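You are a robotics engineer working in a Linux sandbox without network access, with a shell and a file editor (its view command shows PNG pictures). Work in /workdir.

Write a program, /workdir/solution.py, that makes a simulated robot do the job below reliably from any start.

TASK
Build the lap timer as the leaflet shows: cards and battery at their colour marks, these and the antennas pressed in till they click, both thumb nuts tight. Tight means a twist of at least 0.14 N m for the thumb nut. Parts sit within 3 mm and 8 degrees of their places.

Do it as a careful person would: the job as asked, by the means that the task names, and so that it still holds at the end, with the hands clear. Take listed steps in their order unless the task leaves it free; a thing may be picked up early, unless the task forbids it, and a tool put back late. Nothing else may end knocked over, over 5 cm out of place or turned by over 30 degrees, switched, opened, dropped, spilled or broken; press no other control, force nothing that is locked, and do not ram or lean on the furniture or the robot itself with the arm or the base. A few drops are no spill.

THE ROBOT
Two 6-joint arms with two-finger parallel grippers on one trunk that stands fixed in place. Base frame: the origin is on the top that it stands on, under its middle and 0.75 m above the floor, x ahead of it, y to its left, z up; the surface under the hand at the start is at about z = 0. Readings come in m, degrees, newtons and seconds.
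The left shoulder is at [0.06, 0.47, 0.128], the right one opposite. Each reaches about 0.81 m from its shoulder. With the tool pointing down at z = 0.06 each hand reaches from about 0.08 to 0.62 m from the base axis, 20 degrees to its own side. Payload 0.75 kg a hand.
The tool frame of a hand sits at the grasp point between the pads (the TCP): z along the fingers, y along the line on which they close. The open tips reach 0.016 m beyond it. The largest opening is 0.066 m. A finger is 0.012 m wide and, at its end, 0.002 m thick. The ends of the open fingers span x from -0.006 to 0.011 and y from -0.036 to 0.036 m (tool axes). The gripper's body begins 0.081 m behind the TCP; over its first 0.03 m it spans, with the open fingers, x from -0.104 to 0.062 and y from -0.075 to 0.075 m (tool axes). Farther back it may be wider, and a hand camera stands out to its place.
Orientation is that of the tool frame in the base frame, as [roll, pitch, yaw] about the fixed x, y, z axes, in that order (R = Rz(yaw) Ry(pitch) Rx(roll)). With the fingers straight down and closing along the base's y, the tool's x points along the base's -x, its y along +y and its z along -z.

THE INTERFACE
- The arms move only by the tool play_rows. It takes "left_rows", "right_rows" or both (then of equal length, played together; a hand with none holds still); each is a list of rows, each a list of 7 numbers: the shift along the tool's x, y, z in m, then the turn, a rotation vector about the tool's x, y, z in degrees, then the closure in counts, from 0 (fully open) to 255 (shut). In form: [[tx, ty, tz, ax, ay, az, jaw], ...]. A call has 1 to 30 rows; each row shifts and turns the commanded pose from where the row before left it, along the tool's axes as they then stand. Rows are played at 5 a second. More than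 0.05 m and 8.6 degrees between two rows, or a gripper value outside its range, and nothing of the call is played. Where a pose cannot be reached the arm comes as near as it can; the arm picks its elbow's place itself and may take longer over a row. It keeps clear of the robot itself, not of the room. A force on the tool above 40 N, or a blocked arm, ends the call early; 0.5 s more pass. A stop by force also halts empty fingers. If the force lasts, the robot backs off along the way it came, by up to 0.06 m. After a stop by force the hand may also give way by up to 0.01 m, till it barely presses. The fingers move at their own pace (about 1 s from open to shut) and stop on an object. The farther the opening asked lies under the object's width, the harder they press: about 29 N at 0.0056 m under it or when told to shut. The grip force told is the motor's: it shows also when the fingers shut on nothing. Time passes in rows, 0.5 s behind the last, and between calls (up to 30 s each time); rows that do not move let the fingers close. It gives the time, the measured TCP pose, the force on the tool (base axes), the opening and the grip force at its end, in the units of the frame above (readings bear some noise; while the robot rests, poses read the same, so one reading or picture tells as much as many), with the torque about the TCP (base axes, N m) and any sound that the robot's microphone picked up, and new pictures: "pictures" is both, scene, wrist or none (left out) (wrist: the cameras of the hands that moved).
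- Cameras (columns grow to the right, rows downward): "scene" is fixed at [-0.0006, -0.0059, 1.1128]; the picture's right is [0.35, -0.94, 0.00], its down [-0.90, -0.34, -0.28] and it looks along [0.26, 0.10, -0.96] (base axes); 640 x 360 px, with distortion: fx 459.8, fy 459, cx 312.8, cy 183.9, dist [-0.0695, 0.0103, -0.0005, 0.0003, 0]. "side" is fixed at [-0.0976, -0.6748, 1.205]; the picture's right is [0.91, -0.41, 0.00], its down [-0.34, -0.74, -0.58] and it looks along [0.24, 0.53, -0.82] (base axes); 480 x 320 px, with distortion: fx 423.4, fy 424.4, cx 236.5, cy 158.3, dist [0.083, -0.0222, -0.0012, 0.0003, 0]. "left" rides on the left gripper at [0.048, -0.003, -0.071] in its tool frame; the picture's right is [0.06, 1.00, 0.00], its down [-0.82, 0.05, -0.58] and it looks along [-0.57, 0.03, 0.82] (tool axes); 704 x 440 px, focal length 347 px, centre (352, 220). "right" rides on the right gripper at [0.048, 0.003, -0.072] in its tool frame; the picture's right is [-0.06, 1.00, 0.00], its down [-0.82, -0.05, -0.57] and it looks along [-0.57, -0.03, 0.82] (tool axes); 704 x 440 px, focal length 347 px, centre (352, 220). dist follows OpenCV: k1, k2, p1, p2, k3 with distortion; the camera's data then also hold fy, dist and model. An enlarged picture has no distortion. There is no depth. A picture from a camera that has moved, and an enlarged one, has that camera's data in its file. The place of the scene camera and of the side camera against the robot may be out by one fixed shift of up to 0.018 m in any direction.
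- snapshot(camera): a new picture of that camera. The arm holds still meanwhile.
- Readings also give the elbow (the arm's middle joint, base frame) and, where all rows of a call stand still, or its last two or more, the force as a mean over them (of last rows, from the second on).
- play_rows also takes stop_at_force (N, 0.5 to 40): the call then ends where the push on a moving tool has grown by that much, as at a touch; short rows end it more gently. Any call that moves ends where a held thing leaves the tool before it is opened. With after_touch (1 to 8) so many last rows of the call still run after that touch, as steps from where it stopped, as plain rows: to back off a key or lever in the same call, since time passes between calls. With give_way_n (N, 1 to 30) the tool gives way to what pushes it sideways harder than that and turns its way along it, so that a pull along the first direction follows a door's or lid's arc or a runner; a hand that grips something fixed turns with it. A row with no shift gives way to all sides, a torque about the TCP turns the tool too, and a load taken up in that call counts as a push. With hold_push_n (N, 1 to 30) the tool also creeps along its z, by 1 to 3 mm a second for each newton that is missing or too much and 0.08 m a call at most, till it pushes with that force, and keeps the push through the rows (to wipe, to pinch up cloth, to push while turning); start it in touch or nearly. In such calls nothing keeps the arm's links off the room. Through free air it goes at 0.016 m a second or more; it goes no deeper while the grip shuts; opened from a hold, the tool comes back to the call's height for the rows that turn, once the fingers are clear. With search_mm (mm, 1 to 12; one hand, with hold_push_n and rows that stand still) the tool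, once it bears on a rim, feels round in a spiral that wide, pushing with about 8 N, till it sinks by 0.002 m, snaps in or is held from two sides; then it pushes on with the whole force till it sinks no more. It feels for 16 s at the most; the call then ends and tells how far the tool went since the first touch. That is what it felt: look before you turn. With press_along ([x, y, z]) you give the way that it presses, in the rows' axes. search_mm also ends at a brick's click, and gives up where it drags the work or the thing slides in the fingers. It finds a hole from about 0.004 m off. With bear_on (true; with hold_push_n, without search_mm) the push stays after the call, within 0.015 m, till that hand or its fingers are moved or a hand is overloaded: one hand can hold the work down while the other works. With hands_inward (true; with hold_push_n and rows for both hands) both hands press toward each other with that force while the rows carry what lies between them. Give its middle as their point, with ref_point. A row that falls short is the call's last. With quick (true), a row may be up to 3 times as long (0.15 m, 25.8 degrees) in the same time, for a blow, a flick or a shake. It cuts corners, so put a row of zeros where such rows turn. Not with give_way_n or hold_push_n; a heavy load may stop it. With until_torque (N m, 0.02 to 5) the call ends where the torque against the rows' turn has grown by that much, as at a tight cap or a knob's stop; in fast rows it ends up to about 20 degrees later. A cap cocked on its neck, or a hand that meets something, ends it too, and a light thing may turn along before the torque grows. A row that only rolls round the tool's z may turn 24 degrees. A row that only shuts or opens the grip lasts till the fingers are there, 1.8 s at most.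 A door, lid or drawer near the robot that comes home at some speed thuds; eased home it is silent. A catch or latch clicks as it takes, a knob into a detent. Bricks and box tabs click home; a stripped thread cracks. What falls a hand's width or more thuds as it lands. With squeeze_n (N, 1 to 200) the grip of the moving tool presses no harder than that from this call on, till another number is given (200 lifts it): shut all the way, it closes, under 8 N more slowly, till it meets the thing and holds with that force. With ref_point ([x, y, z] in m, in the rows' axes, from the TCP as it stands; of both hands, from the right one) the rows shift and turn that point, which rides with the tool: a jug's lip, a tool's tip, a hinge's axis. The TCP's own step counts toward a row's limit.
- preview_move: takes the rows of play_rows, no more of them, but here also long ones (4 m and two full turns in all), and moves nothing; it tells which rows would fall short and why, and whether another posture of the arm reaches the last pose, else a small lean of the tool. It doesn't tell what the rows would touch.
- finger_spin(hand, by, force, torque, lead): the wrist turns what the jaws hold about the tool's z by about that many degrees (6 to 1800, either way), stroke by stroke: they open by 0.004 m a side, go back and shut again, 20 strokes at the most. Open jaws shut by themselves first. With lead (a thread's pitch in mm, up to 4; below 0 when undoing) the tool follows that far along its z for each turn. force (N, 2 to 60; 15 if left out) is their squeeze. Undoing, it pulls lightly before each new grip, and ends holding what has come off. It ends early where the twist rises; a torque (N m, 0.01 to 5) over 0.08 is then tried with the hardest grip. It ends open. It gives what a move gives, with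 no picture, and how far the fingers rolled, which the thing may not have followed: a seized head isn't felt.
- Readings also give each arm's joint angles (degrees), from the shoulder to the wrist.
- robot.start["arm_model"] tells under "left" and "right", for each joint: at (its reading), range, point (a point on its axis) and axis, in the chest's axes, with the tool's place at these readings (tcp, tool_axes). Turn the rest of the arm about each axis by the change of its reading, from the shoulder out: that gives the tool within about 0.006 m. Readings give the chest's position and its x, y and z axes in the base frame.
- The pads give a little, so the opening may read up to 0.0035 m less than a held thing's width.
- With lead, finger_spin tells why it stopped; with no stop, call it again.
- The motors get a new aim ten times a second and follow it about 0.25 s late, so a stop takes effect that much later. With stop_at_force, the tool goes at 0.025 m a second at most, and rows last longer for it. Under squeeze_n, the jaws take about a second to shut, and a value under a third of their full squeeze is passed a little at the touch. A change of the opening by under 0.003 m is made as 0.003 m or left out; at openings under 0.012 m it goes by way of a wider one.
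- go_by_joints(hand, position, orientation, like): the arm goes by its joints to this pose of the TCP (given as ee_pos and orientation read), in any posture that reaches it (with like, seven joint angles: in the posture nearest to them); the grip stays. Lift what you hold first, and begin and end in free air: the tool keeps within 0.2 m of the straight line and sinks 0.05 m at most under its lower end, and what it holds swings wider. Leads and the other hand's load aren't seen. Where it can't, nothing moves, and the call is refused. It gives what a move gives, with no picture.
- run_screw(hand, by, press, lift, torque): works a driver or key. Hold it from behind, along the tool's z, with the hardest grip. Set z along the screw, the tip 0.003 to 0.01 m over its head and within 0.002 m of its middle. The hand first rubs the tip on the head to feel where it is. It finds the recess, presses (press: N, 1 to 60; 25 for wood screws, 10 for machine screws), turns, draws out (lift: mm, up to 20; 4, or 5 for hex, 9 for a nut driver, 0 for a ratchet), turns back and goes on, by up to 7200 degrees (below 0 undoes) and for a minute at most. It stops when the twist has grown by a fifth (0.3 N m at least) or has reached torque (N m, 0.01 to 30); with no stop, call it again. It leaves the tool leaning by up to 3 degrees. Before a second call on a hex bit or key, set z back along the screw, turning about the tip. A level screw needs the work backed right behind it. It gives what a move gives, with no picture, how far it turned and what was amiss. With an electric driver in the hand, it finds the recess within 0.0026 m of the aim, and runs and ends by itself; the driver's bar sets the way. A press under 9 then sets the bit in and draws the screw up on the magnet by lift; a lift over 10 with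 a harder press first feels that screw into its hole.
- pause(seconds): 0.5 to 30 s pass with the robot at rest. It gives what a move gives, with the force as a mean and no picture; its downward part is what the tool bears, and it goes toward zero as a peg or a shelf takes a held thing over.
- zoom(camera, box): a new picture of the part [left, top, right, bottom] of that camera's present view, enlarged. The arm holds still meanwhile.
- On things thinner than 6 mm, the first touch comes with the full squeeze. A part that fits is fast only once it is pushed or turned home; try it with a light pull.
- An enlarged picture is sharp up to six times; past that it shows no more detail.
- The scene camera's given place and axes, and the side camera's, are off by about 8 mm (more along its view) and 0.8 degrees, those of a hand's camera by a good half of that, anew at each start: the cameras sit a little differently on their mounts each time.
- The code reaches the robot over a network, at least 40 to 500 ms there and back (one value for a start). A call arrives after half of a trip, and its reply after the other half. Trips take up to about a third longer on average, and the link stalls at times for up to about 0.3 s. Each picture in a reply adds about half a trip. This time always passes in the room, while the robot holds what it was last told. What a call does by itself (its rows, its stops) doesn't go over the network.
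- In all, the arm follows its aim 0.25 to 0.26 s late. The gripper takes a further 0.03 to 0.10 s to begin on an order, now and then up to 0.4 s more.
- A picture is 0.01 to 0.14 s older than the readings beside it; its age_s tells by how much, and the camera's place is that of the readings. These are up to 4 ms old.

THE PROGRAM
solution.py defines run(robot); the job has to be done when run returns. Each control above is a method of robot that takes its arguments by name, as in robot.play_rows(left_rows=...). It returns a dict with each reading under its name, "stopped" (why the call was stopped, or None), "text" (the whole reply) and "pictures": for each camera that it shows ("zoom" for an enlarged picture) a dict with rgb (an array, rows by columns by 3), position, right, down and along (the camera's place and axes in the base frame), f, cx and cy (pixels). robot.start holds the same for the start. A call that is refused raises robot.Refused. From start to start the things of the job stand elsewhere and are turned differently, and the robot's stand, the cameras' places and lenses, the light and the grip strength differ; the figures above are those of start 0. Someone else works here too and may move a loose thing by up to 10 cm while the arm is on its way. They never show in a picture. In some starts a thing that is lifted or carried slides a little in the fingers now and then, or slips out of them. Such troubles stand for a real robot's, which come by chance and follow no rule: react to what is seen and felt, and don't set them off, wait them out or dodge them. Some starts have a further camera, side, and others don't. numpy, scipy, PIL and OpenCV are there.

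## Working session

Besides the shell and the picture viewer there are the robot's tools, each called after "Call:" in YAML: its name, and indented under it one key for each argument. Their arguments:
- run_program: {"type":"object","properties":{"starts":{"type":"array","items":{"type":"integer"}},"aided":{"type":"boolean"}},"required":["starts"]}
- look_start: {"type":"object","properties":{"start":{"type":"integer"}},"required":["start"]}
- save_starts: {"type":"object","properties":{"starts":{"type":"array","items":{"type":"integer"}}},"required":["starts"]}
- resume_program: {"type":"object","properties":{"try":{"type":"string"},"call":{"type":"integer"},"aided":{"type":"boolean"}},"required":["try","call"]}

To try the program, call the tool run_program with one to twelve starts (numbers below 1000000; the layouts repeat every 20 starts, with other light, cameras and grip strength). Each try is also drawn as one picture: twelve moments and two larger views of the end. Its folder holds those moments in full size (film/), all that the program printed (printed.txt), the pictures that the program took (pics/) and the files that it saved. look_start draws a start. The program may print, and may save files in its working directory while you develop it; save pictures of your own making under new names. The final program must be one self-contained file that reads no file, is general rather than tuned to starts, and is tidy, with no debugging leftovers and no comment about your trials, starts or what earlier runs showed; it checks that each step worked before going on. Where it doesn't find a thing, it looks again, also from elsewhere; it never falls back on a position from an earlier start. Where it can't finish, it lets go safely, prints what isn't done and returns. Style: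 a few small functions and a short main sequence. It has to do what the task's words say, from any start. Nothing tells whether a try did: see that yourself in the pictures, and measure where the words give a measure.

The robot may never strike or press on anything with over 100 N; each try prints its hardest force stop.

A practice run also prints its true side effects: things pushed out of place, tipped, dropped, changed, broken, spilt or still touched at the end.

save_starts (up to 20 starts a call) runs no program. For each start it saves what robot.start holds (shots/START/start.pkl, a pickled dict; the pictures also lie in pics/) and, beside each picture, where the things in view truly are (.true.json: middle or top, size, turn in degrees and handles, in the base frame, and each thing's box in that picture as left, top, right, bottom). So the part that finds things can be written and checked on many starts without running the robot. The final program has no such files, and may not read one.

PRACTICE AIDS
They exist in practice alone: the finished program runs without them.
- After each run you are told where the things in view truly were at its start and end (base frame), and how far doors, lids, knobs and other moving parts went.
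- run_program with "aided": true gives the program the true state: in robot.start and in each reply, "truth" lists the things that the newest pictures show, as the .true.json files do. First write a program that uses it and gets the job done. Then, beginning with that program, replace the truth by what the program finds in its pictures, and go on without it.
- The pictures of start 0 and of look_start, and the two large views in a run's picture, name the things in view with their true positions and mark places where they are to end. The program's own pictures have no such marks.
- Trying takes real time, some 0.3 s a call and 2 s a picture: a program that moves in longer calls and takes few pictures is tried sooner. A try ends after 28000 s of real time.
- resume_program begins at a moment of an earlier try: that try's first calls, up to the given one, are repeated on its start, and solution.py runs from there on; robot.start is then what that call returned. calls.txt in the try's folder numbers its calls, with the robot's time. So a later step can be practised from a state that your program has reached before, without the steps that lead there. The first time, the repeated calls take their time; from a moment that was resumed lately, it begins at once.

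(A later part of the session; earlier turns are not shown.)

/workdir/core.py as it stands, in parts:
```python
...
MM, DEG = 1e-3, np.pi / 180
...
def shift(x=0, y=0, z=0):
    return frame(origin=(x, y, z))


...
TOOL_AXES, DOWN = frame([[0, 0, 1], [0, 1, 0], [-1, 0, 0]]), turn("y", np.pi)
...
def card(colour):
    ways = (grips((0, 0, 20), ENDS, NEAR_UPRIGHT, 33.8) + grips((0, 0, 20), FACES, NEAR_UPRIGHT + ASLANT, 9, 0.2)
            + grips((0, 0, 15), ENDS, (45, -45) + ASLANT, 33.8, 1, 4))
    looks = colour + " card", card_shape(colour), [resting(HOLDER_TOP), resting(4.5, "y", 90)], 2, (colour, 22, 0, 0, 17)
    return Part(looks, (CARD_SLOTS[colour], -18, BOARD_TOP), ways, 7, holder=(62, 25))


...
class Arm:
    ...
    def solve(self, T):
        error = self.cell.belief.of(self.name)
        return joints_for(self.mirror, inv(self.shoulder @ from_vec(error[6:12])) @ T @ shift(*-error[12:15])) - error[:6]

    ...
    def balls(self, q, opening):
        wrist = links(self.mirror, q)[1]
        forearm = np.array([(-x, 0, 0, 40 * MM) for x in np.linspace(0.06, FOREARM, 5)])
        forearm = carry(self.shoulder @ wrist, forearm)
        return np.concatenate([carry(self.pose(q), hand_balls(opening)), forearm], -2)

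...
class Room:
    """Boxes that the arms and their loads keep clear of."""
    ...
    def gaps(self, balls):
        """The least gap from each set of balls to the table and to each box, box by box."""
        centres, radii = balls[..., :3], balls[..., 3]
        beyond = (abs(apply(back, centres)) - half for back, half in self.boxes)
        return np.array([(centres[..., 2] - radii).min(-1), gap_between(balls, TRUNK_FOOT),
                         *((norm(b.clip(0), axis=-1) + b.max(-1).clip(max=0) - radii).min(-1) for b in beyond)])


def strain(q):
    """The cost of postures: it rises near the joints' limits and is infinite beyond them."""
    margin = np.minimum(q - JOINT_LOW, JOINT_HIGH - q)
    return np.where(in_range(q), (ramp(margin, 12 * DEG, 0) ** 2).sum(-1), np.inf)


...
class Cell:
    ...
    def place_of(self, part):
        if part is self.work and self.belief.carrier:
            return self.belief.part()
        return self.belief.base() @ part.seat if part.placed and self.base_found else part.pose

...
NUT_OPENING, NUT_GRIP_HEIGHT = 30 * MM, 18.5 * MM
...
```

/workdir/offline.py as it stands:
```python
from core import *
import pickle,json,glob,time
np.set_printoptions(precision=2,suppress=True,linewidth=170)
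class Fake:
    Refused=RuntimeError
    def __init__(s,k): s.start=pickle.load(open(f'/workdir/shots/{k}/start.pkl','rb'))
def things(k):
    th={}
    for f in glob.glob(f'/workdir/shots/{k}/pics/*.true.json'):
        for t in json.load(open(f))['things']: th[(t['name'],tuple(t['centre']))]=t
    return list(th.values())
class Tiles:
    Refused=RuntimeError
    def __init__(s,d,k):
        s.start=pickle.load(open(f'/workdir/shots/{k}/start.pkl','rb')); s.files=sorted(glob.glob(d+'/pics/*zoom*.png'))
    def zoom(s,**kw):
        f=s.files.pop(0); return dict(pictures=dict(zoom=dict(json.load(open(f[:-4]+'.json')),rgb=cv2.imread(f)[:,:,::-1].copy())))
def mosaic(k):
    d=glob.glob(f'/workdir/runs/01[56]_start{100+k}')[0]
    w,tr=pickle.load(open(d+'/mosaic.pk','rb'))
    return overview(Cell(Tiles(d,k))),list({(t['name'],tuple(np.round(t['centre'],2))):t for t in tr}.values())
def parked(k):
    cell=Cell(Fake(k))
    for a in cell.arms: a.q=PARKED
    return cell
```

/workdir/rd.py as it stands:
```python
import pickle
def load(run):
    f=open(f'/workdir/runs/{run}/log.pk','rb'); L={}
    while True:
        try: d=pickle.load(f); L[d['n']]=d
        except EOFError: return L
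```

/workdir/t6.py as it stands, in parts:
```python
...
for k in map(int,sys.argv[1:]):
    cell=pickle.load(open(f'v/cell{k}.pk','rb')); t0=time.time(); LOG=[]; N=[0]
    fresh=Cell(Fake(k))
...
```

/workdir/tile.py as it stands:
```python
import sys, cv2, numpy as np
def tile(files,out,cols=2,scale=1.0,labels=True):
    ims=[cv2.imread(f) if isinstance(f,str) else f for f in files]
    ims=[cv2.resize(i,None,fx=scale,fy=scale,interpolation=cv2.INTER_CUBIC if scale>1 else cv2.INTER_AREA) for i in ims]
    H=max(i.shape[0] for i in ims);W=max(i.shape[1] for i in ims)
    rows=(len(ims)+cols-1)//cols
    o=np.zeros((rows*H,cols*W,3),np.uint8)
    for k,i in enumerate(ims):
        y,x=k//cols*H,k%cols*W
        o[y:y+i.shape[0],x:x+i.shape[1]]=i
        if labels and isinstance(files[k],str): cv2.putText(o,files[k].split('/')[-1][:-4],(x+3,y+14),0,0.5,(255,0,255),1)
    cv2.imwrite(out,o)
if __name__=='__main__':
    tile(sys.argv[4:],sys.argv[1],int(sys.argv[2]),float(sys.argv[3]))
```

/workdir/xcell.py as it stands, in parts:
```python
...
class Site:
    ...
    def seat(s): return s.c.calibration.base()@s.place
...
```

View /workdir/v/a.png

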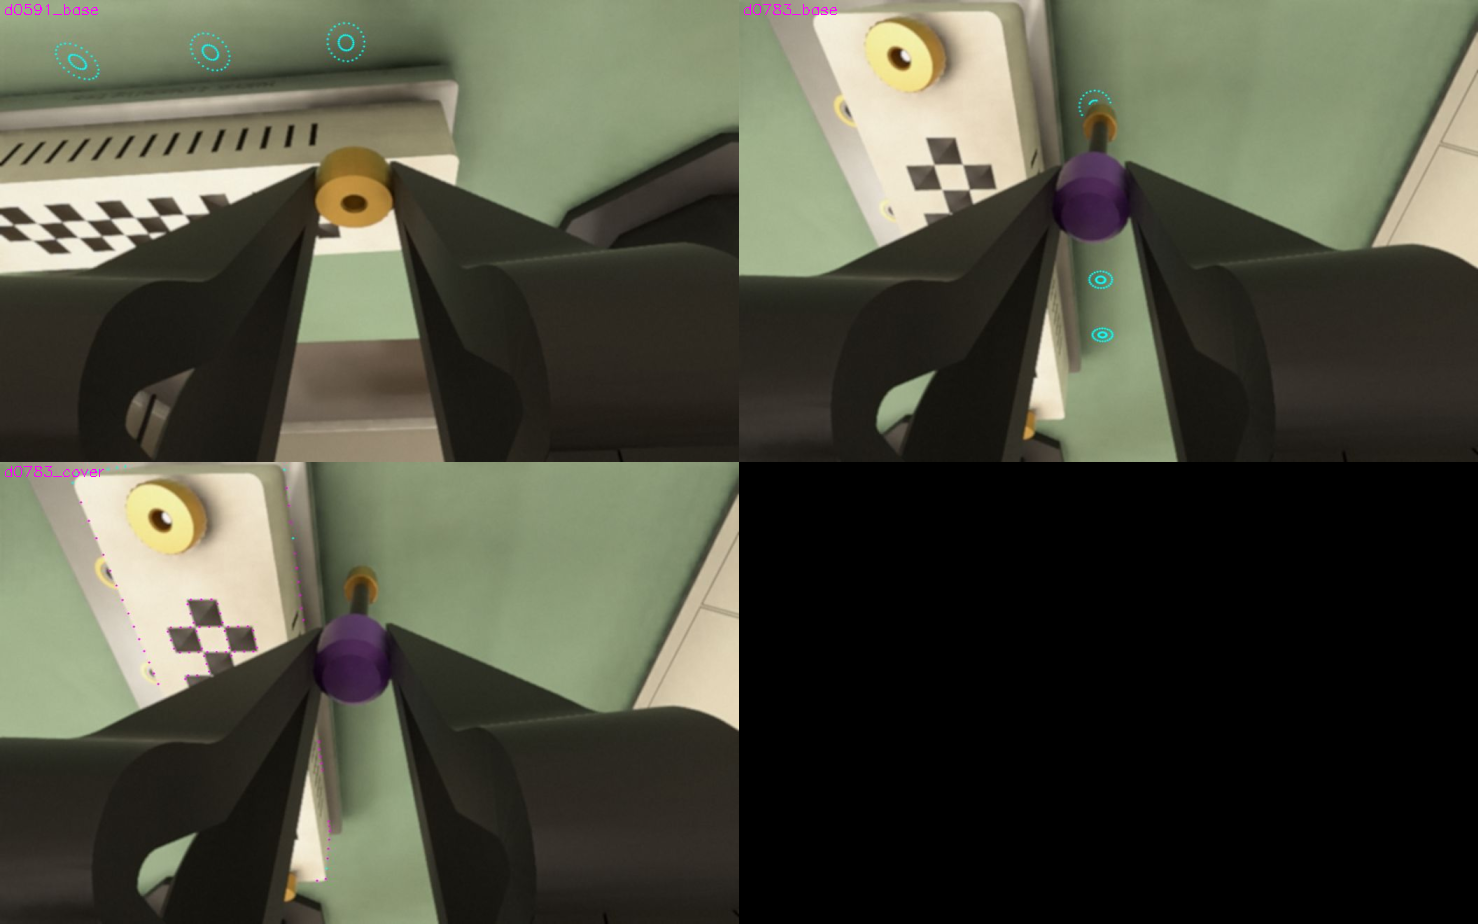

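```bash
cd /workdir && python3 tile.py v/a.png 2 0.7 runs/028_start209/d0081_part.jpg runs/028_start204/d0206_part.jpg runs/028_start209/d0438_cover.jpg runs/028_start204/d0172_part.jpg 2>&1 | tail -1; ls runs/028_start204/d01[67]*_part.jpg; grep -l "296    see part 8/94" runs/028*/log.txt; grep -l "320    see base 26/67" runs/028*/log.txt;  grep -l "1012    see cover 0/8" runs/028*/log.txt
```

```text
runs/028_start204/d0160_part.jpg
runs/028_start204/d0170_part.jpg
runs/028_start212/log.txt
runs/028_start213/log.txt
runs/028_start203/log.txt
```

```bash
cd /workdir && python3 tile.py v/a.png 3 0.55 runs/028_start209/d0081_part.jpg runs/028_start204/d0206_part.jpg runs/028_start209/d0438_cover.jpg runs/028_start204/d0170_part.jpg runs/028_start212/d0296_part.jpg runs/028_start213/d0320_base.jpg 2>&1 | tail -1
```

```text
(no output)
```

View /workdir/v/a.png

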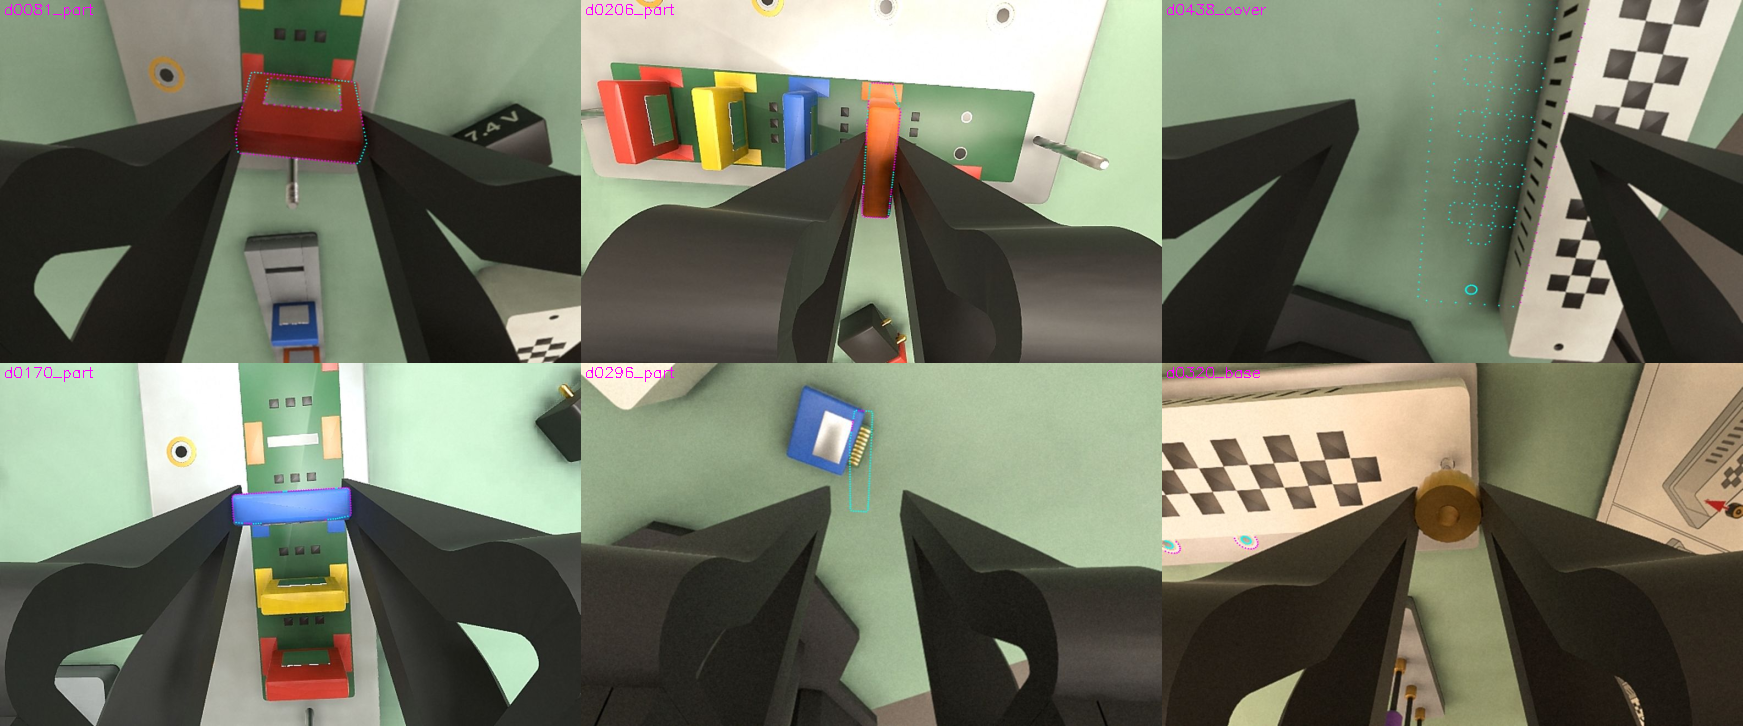

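```bash
cd /workdir
awk '/MAKE_ROOM/{f=1} f{print; if(++n>16) exit}' runs/028_start213/log.txt | cut -c1-150; grep -n "TAKE thumb\|TIGHTEN\|MAKE_ROOM" runs/028_start213/log.txt | head; awk '/TAKE cover/{f=1} f{print; if(++n>36) exit}' runs/028_start201/log.txt | cut -c1-190
```

```text
 589 t752 MAKE_ROOM 
 595    see cover 246/246   -0.4 1.1 0.4 -0.0 -0.0 -0.1 | res -0.1 -0.0 0.3 -0.0 -0.0 -0.0
 598    land -1.0 -0.3 0.4
 599    see cover 246/246   0.1 -0.1 0.2 -0.0 -0.0 0.1 | res -0.0 -0.0 0.1 0.0 0.0 0.0
 602    land 0.6 -0.3 -0.4
 603    shut 57.4
 608 t775 SURVEY
 619    see base 595/672   0.1 0.2 -1.4 -0.6 0.3 0.1 | res -0.1 -0.2 -1.0 -0.2 0.1 0.0
 619   base 209.8 21.4 -179.1 | le_(408,-124) an(259,-273) an(257,-226) an(252,-130) an(254,-178) missing []
 619 t779 CHECKPOINT n7
 619 t779 TIGHTEN 
 619 t779 MAKE_ROOM 
 619 FAILED no hand has room to turn the thumb nut 2
 619 t779 STAND_BACK 
 619 t779 SURVEY
 628    see base 596/671   -0.1 -0.3 -1.1 -0.4 0.2 -0.0 | res -0.0 -0.2 -0.8 -0.2 0.1 -0.0
 628   base 209.8 21.4 -179.1 | le_(408,-125) an(259,-273) an(252,-129) an(255,-178) an(257,-226) missing []
124: 300 t395 TAKE thumb nut 1 right w20 tilt0 at 167.6 -281.4 -0.0
142: 342 t440 TIGHTEN 
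237: 545 t706 TAKE thumb nut 2 right w20 tilt15 at 58.7 -199.3 -0.0
255: 589 t752 TIGHTEN 
256: 589 t752 MAKE_ROOM 
266: 619 t779 TIGHTEN 
267: 619 t779 MAKE_ROOM 
274: 628 t779 TIGHTEN 
275: 628 t779 MAKE_ROOM 
282: 637 t779 TIGHTEN 
 513 t648 TAKE cover left w58 tilt15 at 345.0 187.9 0.0
 519    see cover 295/299   -0.3 -0.8 1.2 0.2 -0.0 0.3 | res -0.1 -0.0 1.1 0.0 -0.0 0.0
 522    land 0.8 -0.0 0.1
 523    see cover 265/265   -0.2 -0.1 1.0 0.0 0.0 0.0 | res -0.1 -0.1 0.8 0.0 0.0 0.0
 526    land 7.9 -3.5 19.2
 530    land 7.5 -5.0 19.2
 534    land 7.5 -5.3 19.2
 534 FAILED the hand did not get round the cover
 534 t674 STAND_BACK 
 537 t676 SURVEY
 548    see base 502/700   0.3 1.4 -3.8 0.1 -0.1 -0.0 | res -0.0 1.0 -2.8 0.1 -0.0 0.0
 548   base 338.4 -83.2 -90.1 | le_(507,-5) co(347,171) th(216,-146) th(205,-241) an(404,-410) an(376,-269) an(395,-363) an(385,-316) missing []
 548 t680 TAKE cover left w58 tilt15 at 346.8 170.6 0.0
 552    see cover 297/299   -0.6 0.3 1.1 -0.3 0.0 0.1 | res 0.1 0.0 1.0 -0.0 0.0 0.0
 555    land 0.5 -0.5 0.8
 556    see cover 272/272   0.2 -0.2 0.6 0.0 -0.0 0.0 | res 0.1 -0.0 0.6 0.0 -0.0 0.0
 559    land 5.4 1.5 18.7
 563   ! go_by_joints stopped (left hand): the force on the tool passed its limit at 46 N (the readings are from after the stop); the commanded pose is now the measured one 
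 563 FAILED stopped (left hand): the force on the tool passed its limit at 46 N (the readings are from after the stop); the commanded pose is now the measured one
 563 t722 STAND_BACK 
 566 t724 SURVEY
 577    see base 501/699   0.2 1.0 -2.9 0.1 -0.0 -0.0 | res -0.0 0.8 -2.3 0.1 -0.0 -0.0
 577   base 338.4 -83.4 -90.1 | le_(507,-5) co(347,169) th(216,-146) th(205,-241) an(404,-410) an(376,-269) an(395,-363) an(385,-316) missing []
 577 t728 TAKE cover left w58 tilt15 at 346.8 169.0 0.0
 581    see cover 274/274   -0.4 0.0 0.5 0.1 0.1 0.1 | res -0.2 -0.0 0.5 0.0 0.0 0.0
 584    land -0.5 -0.8 -0.8
 585    see cover 282/282   -0.3 0.0 0.2 -0.0 0.0 0.0 | res -0.2 -0.0 0.2 -0.0 -0.0 0.0
 588    land -0.5 0.3 0.2
 589    shut 57.2
 591 t767 INSERT 
 596    see base 103/128   -0.1 0.4 0.5 0.1 -0.0 0.1 | res -0.2 -0.2 0.3 0.0 0.0 0.0
 600    see cover 266/266   -0.2 -0.1 0.5 -0.0 0.2 0.0 | res -0.1 -0.0 0.2 0.0 0.0 0.0
 603    land -1.3 -0.9 -3.3
 607    land -0.5 0.7 -3.5
 611    land 0.5 0.7 -1.4
 615    land -0.5 -0.4 0.8
 616    press 4 -2.0 -1.4 2.7 tilt 0.5 F -6.1 11.2 -1.4
```

```bash
cd /workdir && python3 - <<'E'
from rd import load
import numpy as np,pickle
from core import *
np.set_printoptions(precision=1,suppress=True,linewidth=190)
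L=load('028_start201')
for n in [*range(519,528),*range(553,561),*range(582,590)]:
    d=L[n]; c=[t for t in d.get('truth',[]) if t['name']=='timer cover']
    R=Rotation.from_euler('xyz',d['left_orientation'],degrees=True).as_matrix()
    print(n,d['call'][:4],np.array(d['left_ee_pos'])*1e3,np.delete(d['left_joint angles'],2),np.delete(d['kw']['like'],2).round(1) if 'like' in d['kw'] else '',d['left_contact_force'],c and (c[0]['centre'],c[0]['yaw']), 'y',R[:,1].round(2)*100 if n in(519,553,582) else '', d['left_gripper_width'])
L=load('028_start213')
for n in range(602,609):
    d=L[n]; c=[t for t in d.get('truth',[]) if t['name'] in('timer cover','timer base')]
    for h in('left','right'):
        if h in str(d['kw'].get('hand',''))or h+'_rows' in d['kw']: print(n,d['call'][:4],h,np.array(d[h+'_ee_pos'])*1e3,d['kw'].get('position'),d[h+'_contact_force'],[(t['centre'],t['yaw'],t['tilt']) for t in c],len(d['kw'].get(h+'_rows',[])))
E
```

```text
519 play [348.4 197.8  91. ] [ 39.3   4.8 112.7  10.4  49.8 129.1]  [-3.4, 3.8, -0.7] ([0.352, 0.191, 0.02], -81.0) y [-99. -11.  -6.] 0.0659
520 go_b [349.6 200.9  88.7] [ 39.    4.8 113.2  10.2  49.3 129.5] [ 38.7   4.1 113.3  10.1  49.1 129.7] [1.9, -2.8, 3.0] ([0.352, 0.191, 0.02], -81.0) y  0.0659
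521 go_b [349.5 201.2  88.5] [ 39.    4.8 113.2  10.2  49.3 129.5] [ 38.7   4.1 113.3  10.1  49.1 129.7] [2.0, -2.8, 1.8] ([0.352, 0.191, 0.02], -81.0) y  0.0659
522 go_b [349.1 194.3  61.9] [ 39.7   8.1 114.6  11.3  44.7 128. ] [ 40.1   7.8 114.6  11.5  44.7 127.9] [1.1, 0.1, 3.3] ([0.352, 0.191, 0.02], -81.0) y  0.0659
523 play [348.7 194.   61. ] [ 39.7   8.2 114.6  11.4  44.7 127.8]  [1.5, -0.9, 1.6] ([0.352, 0.191, 0.02], -81.0) y  0.0659
524 go_b [350.1 197.   60.9] [ 39.3   8.2 114.7  11.5  44.9 128. ] [ 39.    7.  114.   11.3  45.1 128.6] [0.4, -1.6, -3.0] ([0.352, 0.191, 0.02], -81.0) y  0.0659
525 go_b [350.2 197.   61.1] [ 39.2   8.2 114.7  11.5  44.9 128.1] [ 39.    7.  114.   11.3  45.1 128.6] [0.0, -0.3, -2.6] ([0.352, 0.191, 0.02], -81.0) y  0.0659
526 go_b [356.4 187.1  55.6] [ 39.6   9.4 114.7  12.6  41.2 127.3] [ 40.5  11.1 115.9  12.5  40.4 126.9] [-1.8, 7.6, 29.0] ([0.355, 0.183, 0.02], -81.0) y  0.066
527 go_b [349.5 196.2  60.9] [ 39.5   8.1 114.8  11.1  44.8 128.6] [ 39.    6.6 113.8  11.2  45.1 128.6] [-0.9, -1.6, -3.9] ([0.349, 0.188, 0.02], -81.0) y  0.0659
553 go_b [350.6 183.6  88.3] [ 41.    6.9 110.4   9.7  49.8 131.7] [ 40.5   5.6 110.6   9.9  49.5 131.2] [4.4, -4.9, 0.8] ([0.353, 0.174, 0.02], -81.0) y [-99. -11.  -6.] 0.0659
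554 go_b [350.4 184.1  87.8] [ 40.9   6.9 110.5   9.7  49.8 131.7] [ 40.5   5.6 110.6   9.9  49.5 131.2] [4.5, -4.1, 0.2] ([0.353, 0.174, 0.02], -81.0) y  0.0659
555 go_b [350.  176.9  62.9] [ 41.7  10.  111.7  10.6  45.5 130.8] [ 41.9   9.6 111.9  11.   45.2 130.1] [2.2, -0.6, 2.9] ([0.353, 0.174, 0.02], -81.0) y  0.0659
556 play [349.2 176.5  61.8] [ 41.7  10.1 111.8  10.9  45.5 130.3]  [2.5, -1.7, 3.2] ([0.353, 0.174, 0.02], -81.0) y  0.0659
557 go_b [352.  179.1  61.9] [ 41.1  10.1 111.8  11.   45.3 130.2] [ 40.9   8.8 111.6  10.8  45.3 130.5] [3.1, -2.8, -1.0] ([0.353, 0.174, 0.02], -81.0) y  0.0659
558 go_b [352.1 179.2  61.9] [ 41.1  10.1 111.8  11.1  45.3 130.2] [ 40.9   8.8 111.6  10.8  45.3 130.5] [2.5, -3.6, -1.0] ([0.353, 0.174, 0.02], -81.0) y  0.0659
559 go_b [355.  175.3  55.2] [ 41.1  10.9 112.4  11.9  42.6 128.5] [ 42.2  12.8 113.4  12.2  40.6 128.7] [-4.3, 13.5, 35.2] ([0.354, 0.173, 0.02], -81.0) y  0.066
560 go_b [352.2 180.   61.9] [ 41.1  10.1 111.8  10.7  45.5 130.5] [ 41.2   8.5 110.9  10.7  45.5 130.8] [-1.2, 1.3, -3.7] ([0.352, 0.174, 0.02], -81.0) y  0.0659
582 go_b [359.9 166.3  89.3] [ 50.5  24.3  84.2 -11.2  82.6 149.3] [ 50.2  22.4  84.6 -11.4  82.3 149.3] [6.2, -7.8, 0.2] ([0.353, 0.173, 0.02], -81.0) y [-99. -10.  -6.] 0.0659
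583 go_b [353.9 161.5  87.8] [ 51.2  24.3  84.5 -10.5  82.2 149.4] [ 51.5  22.4  84.6 -10.3  82.3 149.3] [5.8, -8.8, -0.7] ([0.353, 0.173, 0.02], -81.0) y  0.0659
584 go_b [352.5 161.1  63.3] [ 51.3  25.8  86.9 -10.3  78.3 150.5] [ 51.5  25.1  87.4 -10.3  78.  150.8] [1.2, -1.0, 1.9] ([0.353, 0.173, 0.02], -81.0) y  0.0659
585 play [352.5 161.1  62.8] [ 51.3  25.8  87.  -10.3  78.2 150.6]  [0.9, -0.9, 2.1] ([0.353, 0.173, 0.02], -81.0) y  0.0659
586 go_b [360.4 168.1  62.8] [ 50.4  25.8  87.2 -11.4  77.9 150.1] [ 50.   24.   87.2 -11.6  78.  149.8] [5.2, -7.2, -1.0] ([0.353, 0.173, 0.02], -81.0) y  0.0659
587 go_b [355. 164.  62.] [ 50.9  25.7  87.4 -10.7  77.7 150. ] [ 51.2  24.   87.2 -10.6  78.  149.8] [5.9, -5.3, -0.7] ([0.353, 0.173, 0.02], -81.0) y  0.0659
588 go_b [352.  165.2  38.5] [ 51.   26.9  90.2 -10.5  73.5 150.7] [ 51.2  26.5  90.3 -10.6  73.4 151.2] [2.1, -1.1, 2.6] ([0.353, 0.173, 0.02], -81.0) y  0.0659
589 play [352.1 165.4  37.9] [ 51.   27.   90.2 -10.5  73.5 150.9]  [-0.6, 0.4, 4.8] ([0.352, 0.173, 0.02], -81.0) y  0.0572
602 go_b left [194.5  30.4  53.8] [0.1922944269041902, 0.02886049983835376, 0.057151311389183446] [1.5, -1.1, 2.6] [([0.2, 0.012, 0.031], -178.0, 0), ([0.198, 0.03, 0.036], 2.0, 0)] 0
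603 play left [194.   30.8  52.5] None [1.0, -2.2, 4.2] [([0.2, 0.012, 0.031], -178.0, 0), ([0.198, 0.03, 0.036], 2.0, 0)] 1
604 go_b left [194.   30.8  52.5] [0.19528069604836787, 0.026777966390283903, 0.06294236548907572] [-1.6, 5.5, -3.0] [([0.2, 0.012, 0.031], -178.0, 0), ([0.198, 0.03, 0.036], 2.0, 0)] 0
605 play left [200.1  37.5  52.7] None [-4.5, -14.7, -0.4] [([0.205, 0.019, 0.031], -179.0, 0), ([0.204, 0.037, 0.036], 1.0, 0)] 7
606 go_b left [200.   37.5  52.7] [0.20146110570536993, 0.03347526224057035, 0.0629874403255305] [0.7, -4.3, 1.4] [([0.205, 0.019, 0.031], -179.0, 0), ([0.204, 0.037, 0.036], 1.0, 0)] 0
607 play left [200.1  37.3  52.7] None [-0.7, 1.2, -0.6] [([0.205, 0.019, 0.031], -179.0, 0), ([0.204, 0.037, 0.036], 1.0, 0)] 1
608 go_b left [199.9  37.6  85.9] [0.20245774385566478, 0.032595492186137665, 0.10546592521556739] [-0.1, 0.4, -4.5] [([0.205, 0.019, 0.031], -179.0, 0), ([0.204, 0.037, 0.036], 1.0, 0)] 0
```

```bash
cd /workdir && cat > t10.py <<'E'
from offline import *
import sys
def span(cell,seat,th):
    room, rolls = Room(cell, cell.work), np.arange(-160, 161, 5) * DEG; out=[]
    for arm in cell.arms:
        q = np.tile(arm.solve(seat @ shift(z=30 * MM) @ DOWN), (len(rolls), 1)); q[:, 5] = rolls * arm.mirror
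        if not np.isfinite(q).all(): out.append(0); continue
        clear = np.isfinite(strain(q)) & (room.gaps(arm.balls(q, NUT_OPENING)).min(0) > th * MM)
        out.append(max([0]+[5*len(r)-5 for r in np.split(np.arange(len(rolls)), np.flatnonzero(np.diff(clear)) + 1) if clear[r[0]]]))
    return out
for k in range(20):
    cell=pickle.load(open(f'v/cell{k}.pk','rb'))
    for p in cell.parts[:8]: p.placed=True
    s=''
    for p in cell.parts[6:8]:
        cell.work=p; seat=cell.place_of(p); s+=f' {(seat[:2,3]/MM).round()} {span(cell,seat,12)}'
        if max(span(cell,seat,12))<200: s+=f' {span(cell,seat,6)} {span(cell,seat,0)} shifted {[max(span(cell,shift(d*MM)@seat,12)) for d in (-10,10,15,20,25,30)]}'
    print(k,s)
E
OMP_NUM_THREADS=1 python3 t10.py
```

```text
0  [328. 132.] [320, 0] [328. -92.] [0, 320]
1  [328.  32.] [320, 320] [ 328. -192.] [0, 320]
2  [186.  22.] [320, 320] [ 367. -109.] [0, 320]
3  [117.  79.] [195, 255] [323.  -8.] [320, 320]
4  [ 425. -132.] [0, 320] [ 201. -120.] [0, 320]
5  [369. -21.] [320, 320] [145. -13.] [230, 230]
6  [400. -31.] [0, 320] [177. -51.] [320, 320]
7  [124. -13.] [215, 205] [340. -75.] [0, 320]
8  [124. -31.] [225, 200] [333.  49.] [320, 0]
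9  [278. -18.] [320, 320] [ 278. -242.] [0, 320]
10  [312. -31.] [320, 320] [ 100. -103.] [270, 180]
11  [220. -75.] [320, 320] [442. -48.] [0, 320]
12  [ 316. -137.] [0, 320] [  93. -153.] [0, 320]
13  [313.  22.] [320, 320] [89. 26.] [0, 0] [0, 0] [0, 0] shifted [0, 0, 0, 15, 30, 120]
14  [ 167. -261.] [0, 320] [159. -37.] [320, 320]
15  [191. -66.] [320, 320] [ 411. -105.] [0, 320]
16  [395. -67.] [0, 320] [192.  28.] [320, 320]
17  [190.  77.] [320, 320] [396. -10.] [0, 320]
18  [317.  47.] [320, 320] [ 301. -176.] [0, 320]
19  [424. -53.] [0, 320] [ 208. -114.] [0, 320]
```

```bash
cd /workdir && ls runs/028_start213/film | head -20; python3 - <<'E'
import cv2,glob,numpy as np
f=sorted(glob.glob('/workdir/runs/028_start213/film/*.png'))
a=cv2.imread(f[-2]); print(a.shape)
b=cv2.imread('/workdir/start0/pics/000_side.png'); b=cv2.resize(b,None,fx=a.shape[0]/b.shape[0],fy=a.shape[0]/b.shape[0],interpolation=cv2.INTER_CUBIC)
cv2.imwrite('/workdir/v/a.png',np.hstack([a,b[:a.shape[0]]]))
E
```

```text
00_0s.png
01_55s.png
02_78s.png
03_132s.png
04_167s.png
05_228s.png
06_283s.png
07_391s.png
08_485s.png
09_674s.png
10_804s.png
11_917s.png
(400, 640, 3)
```

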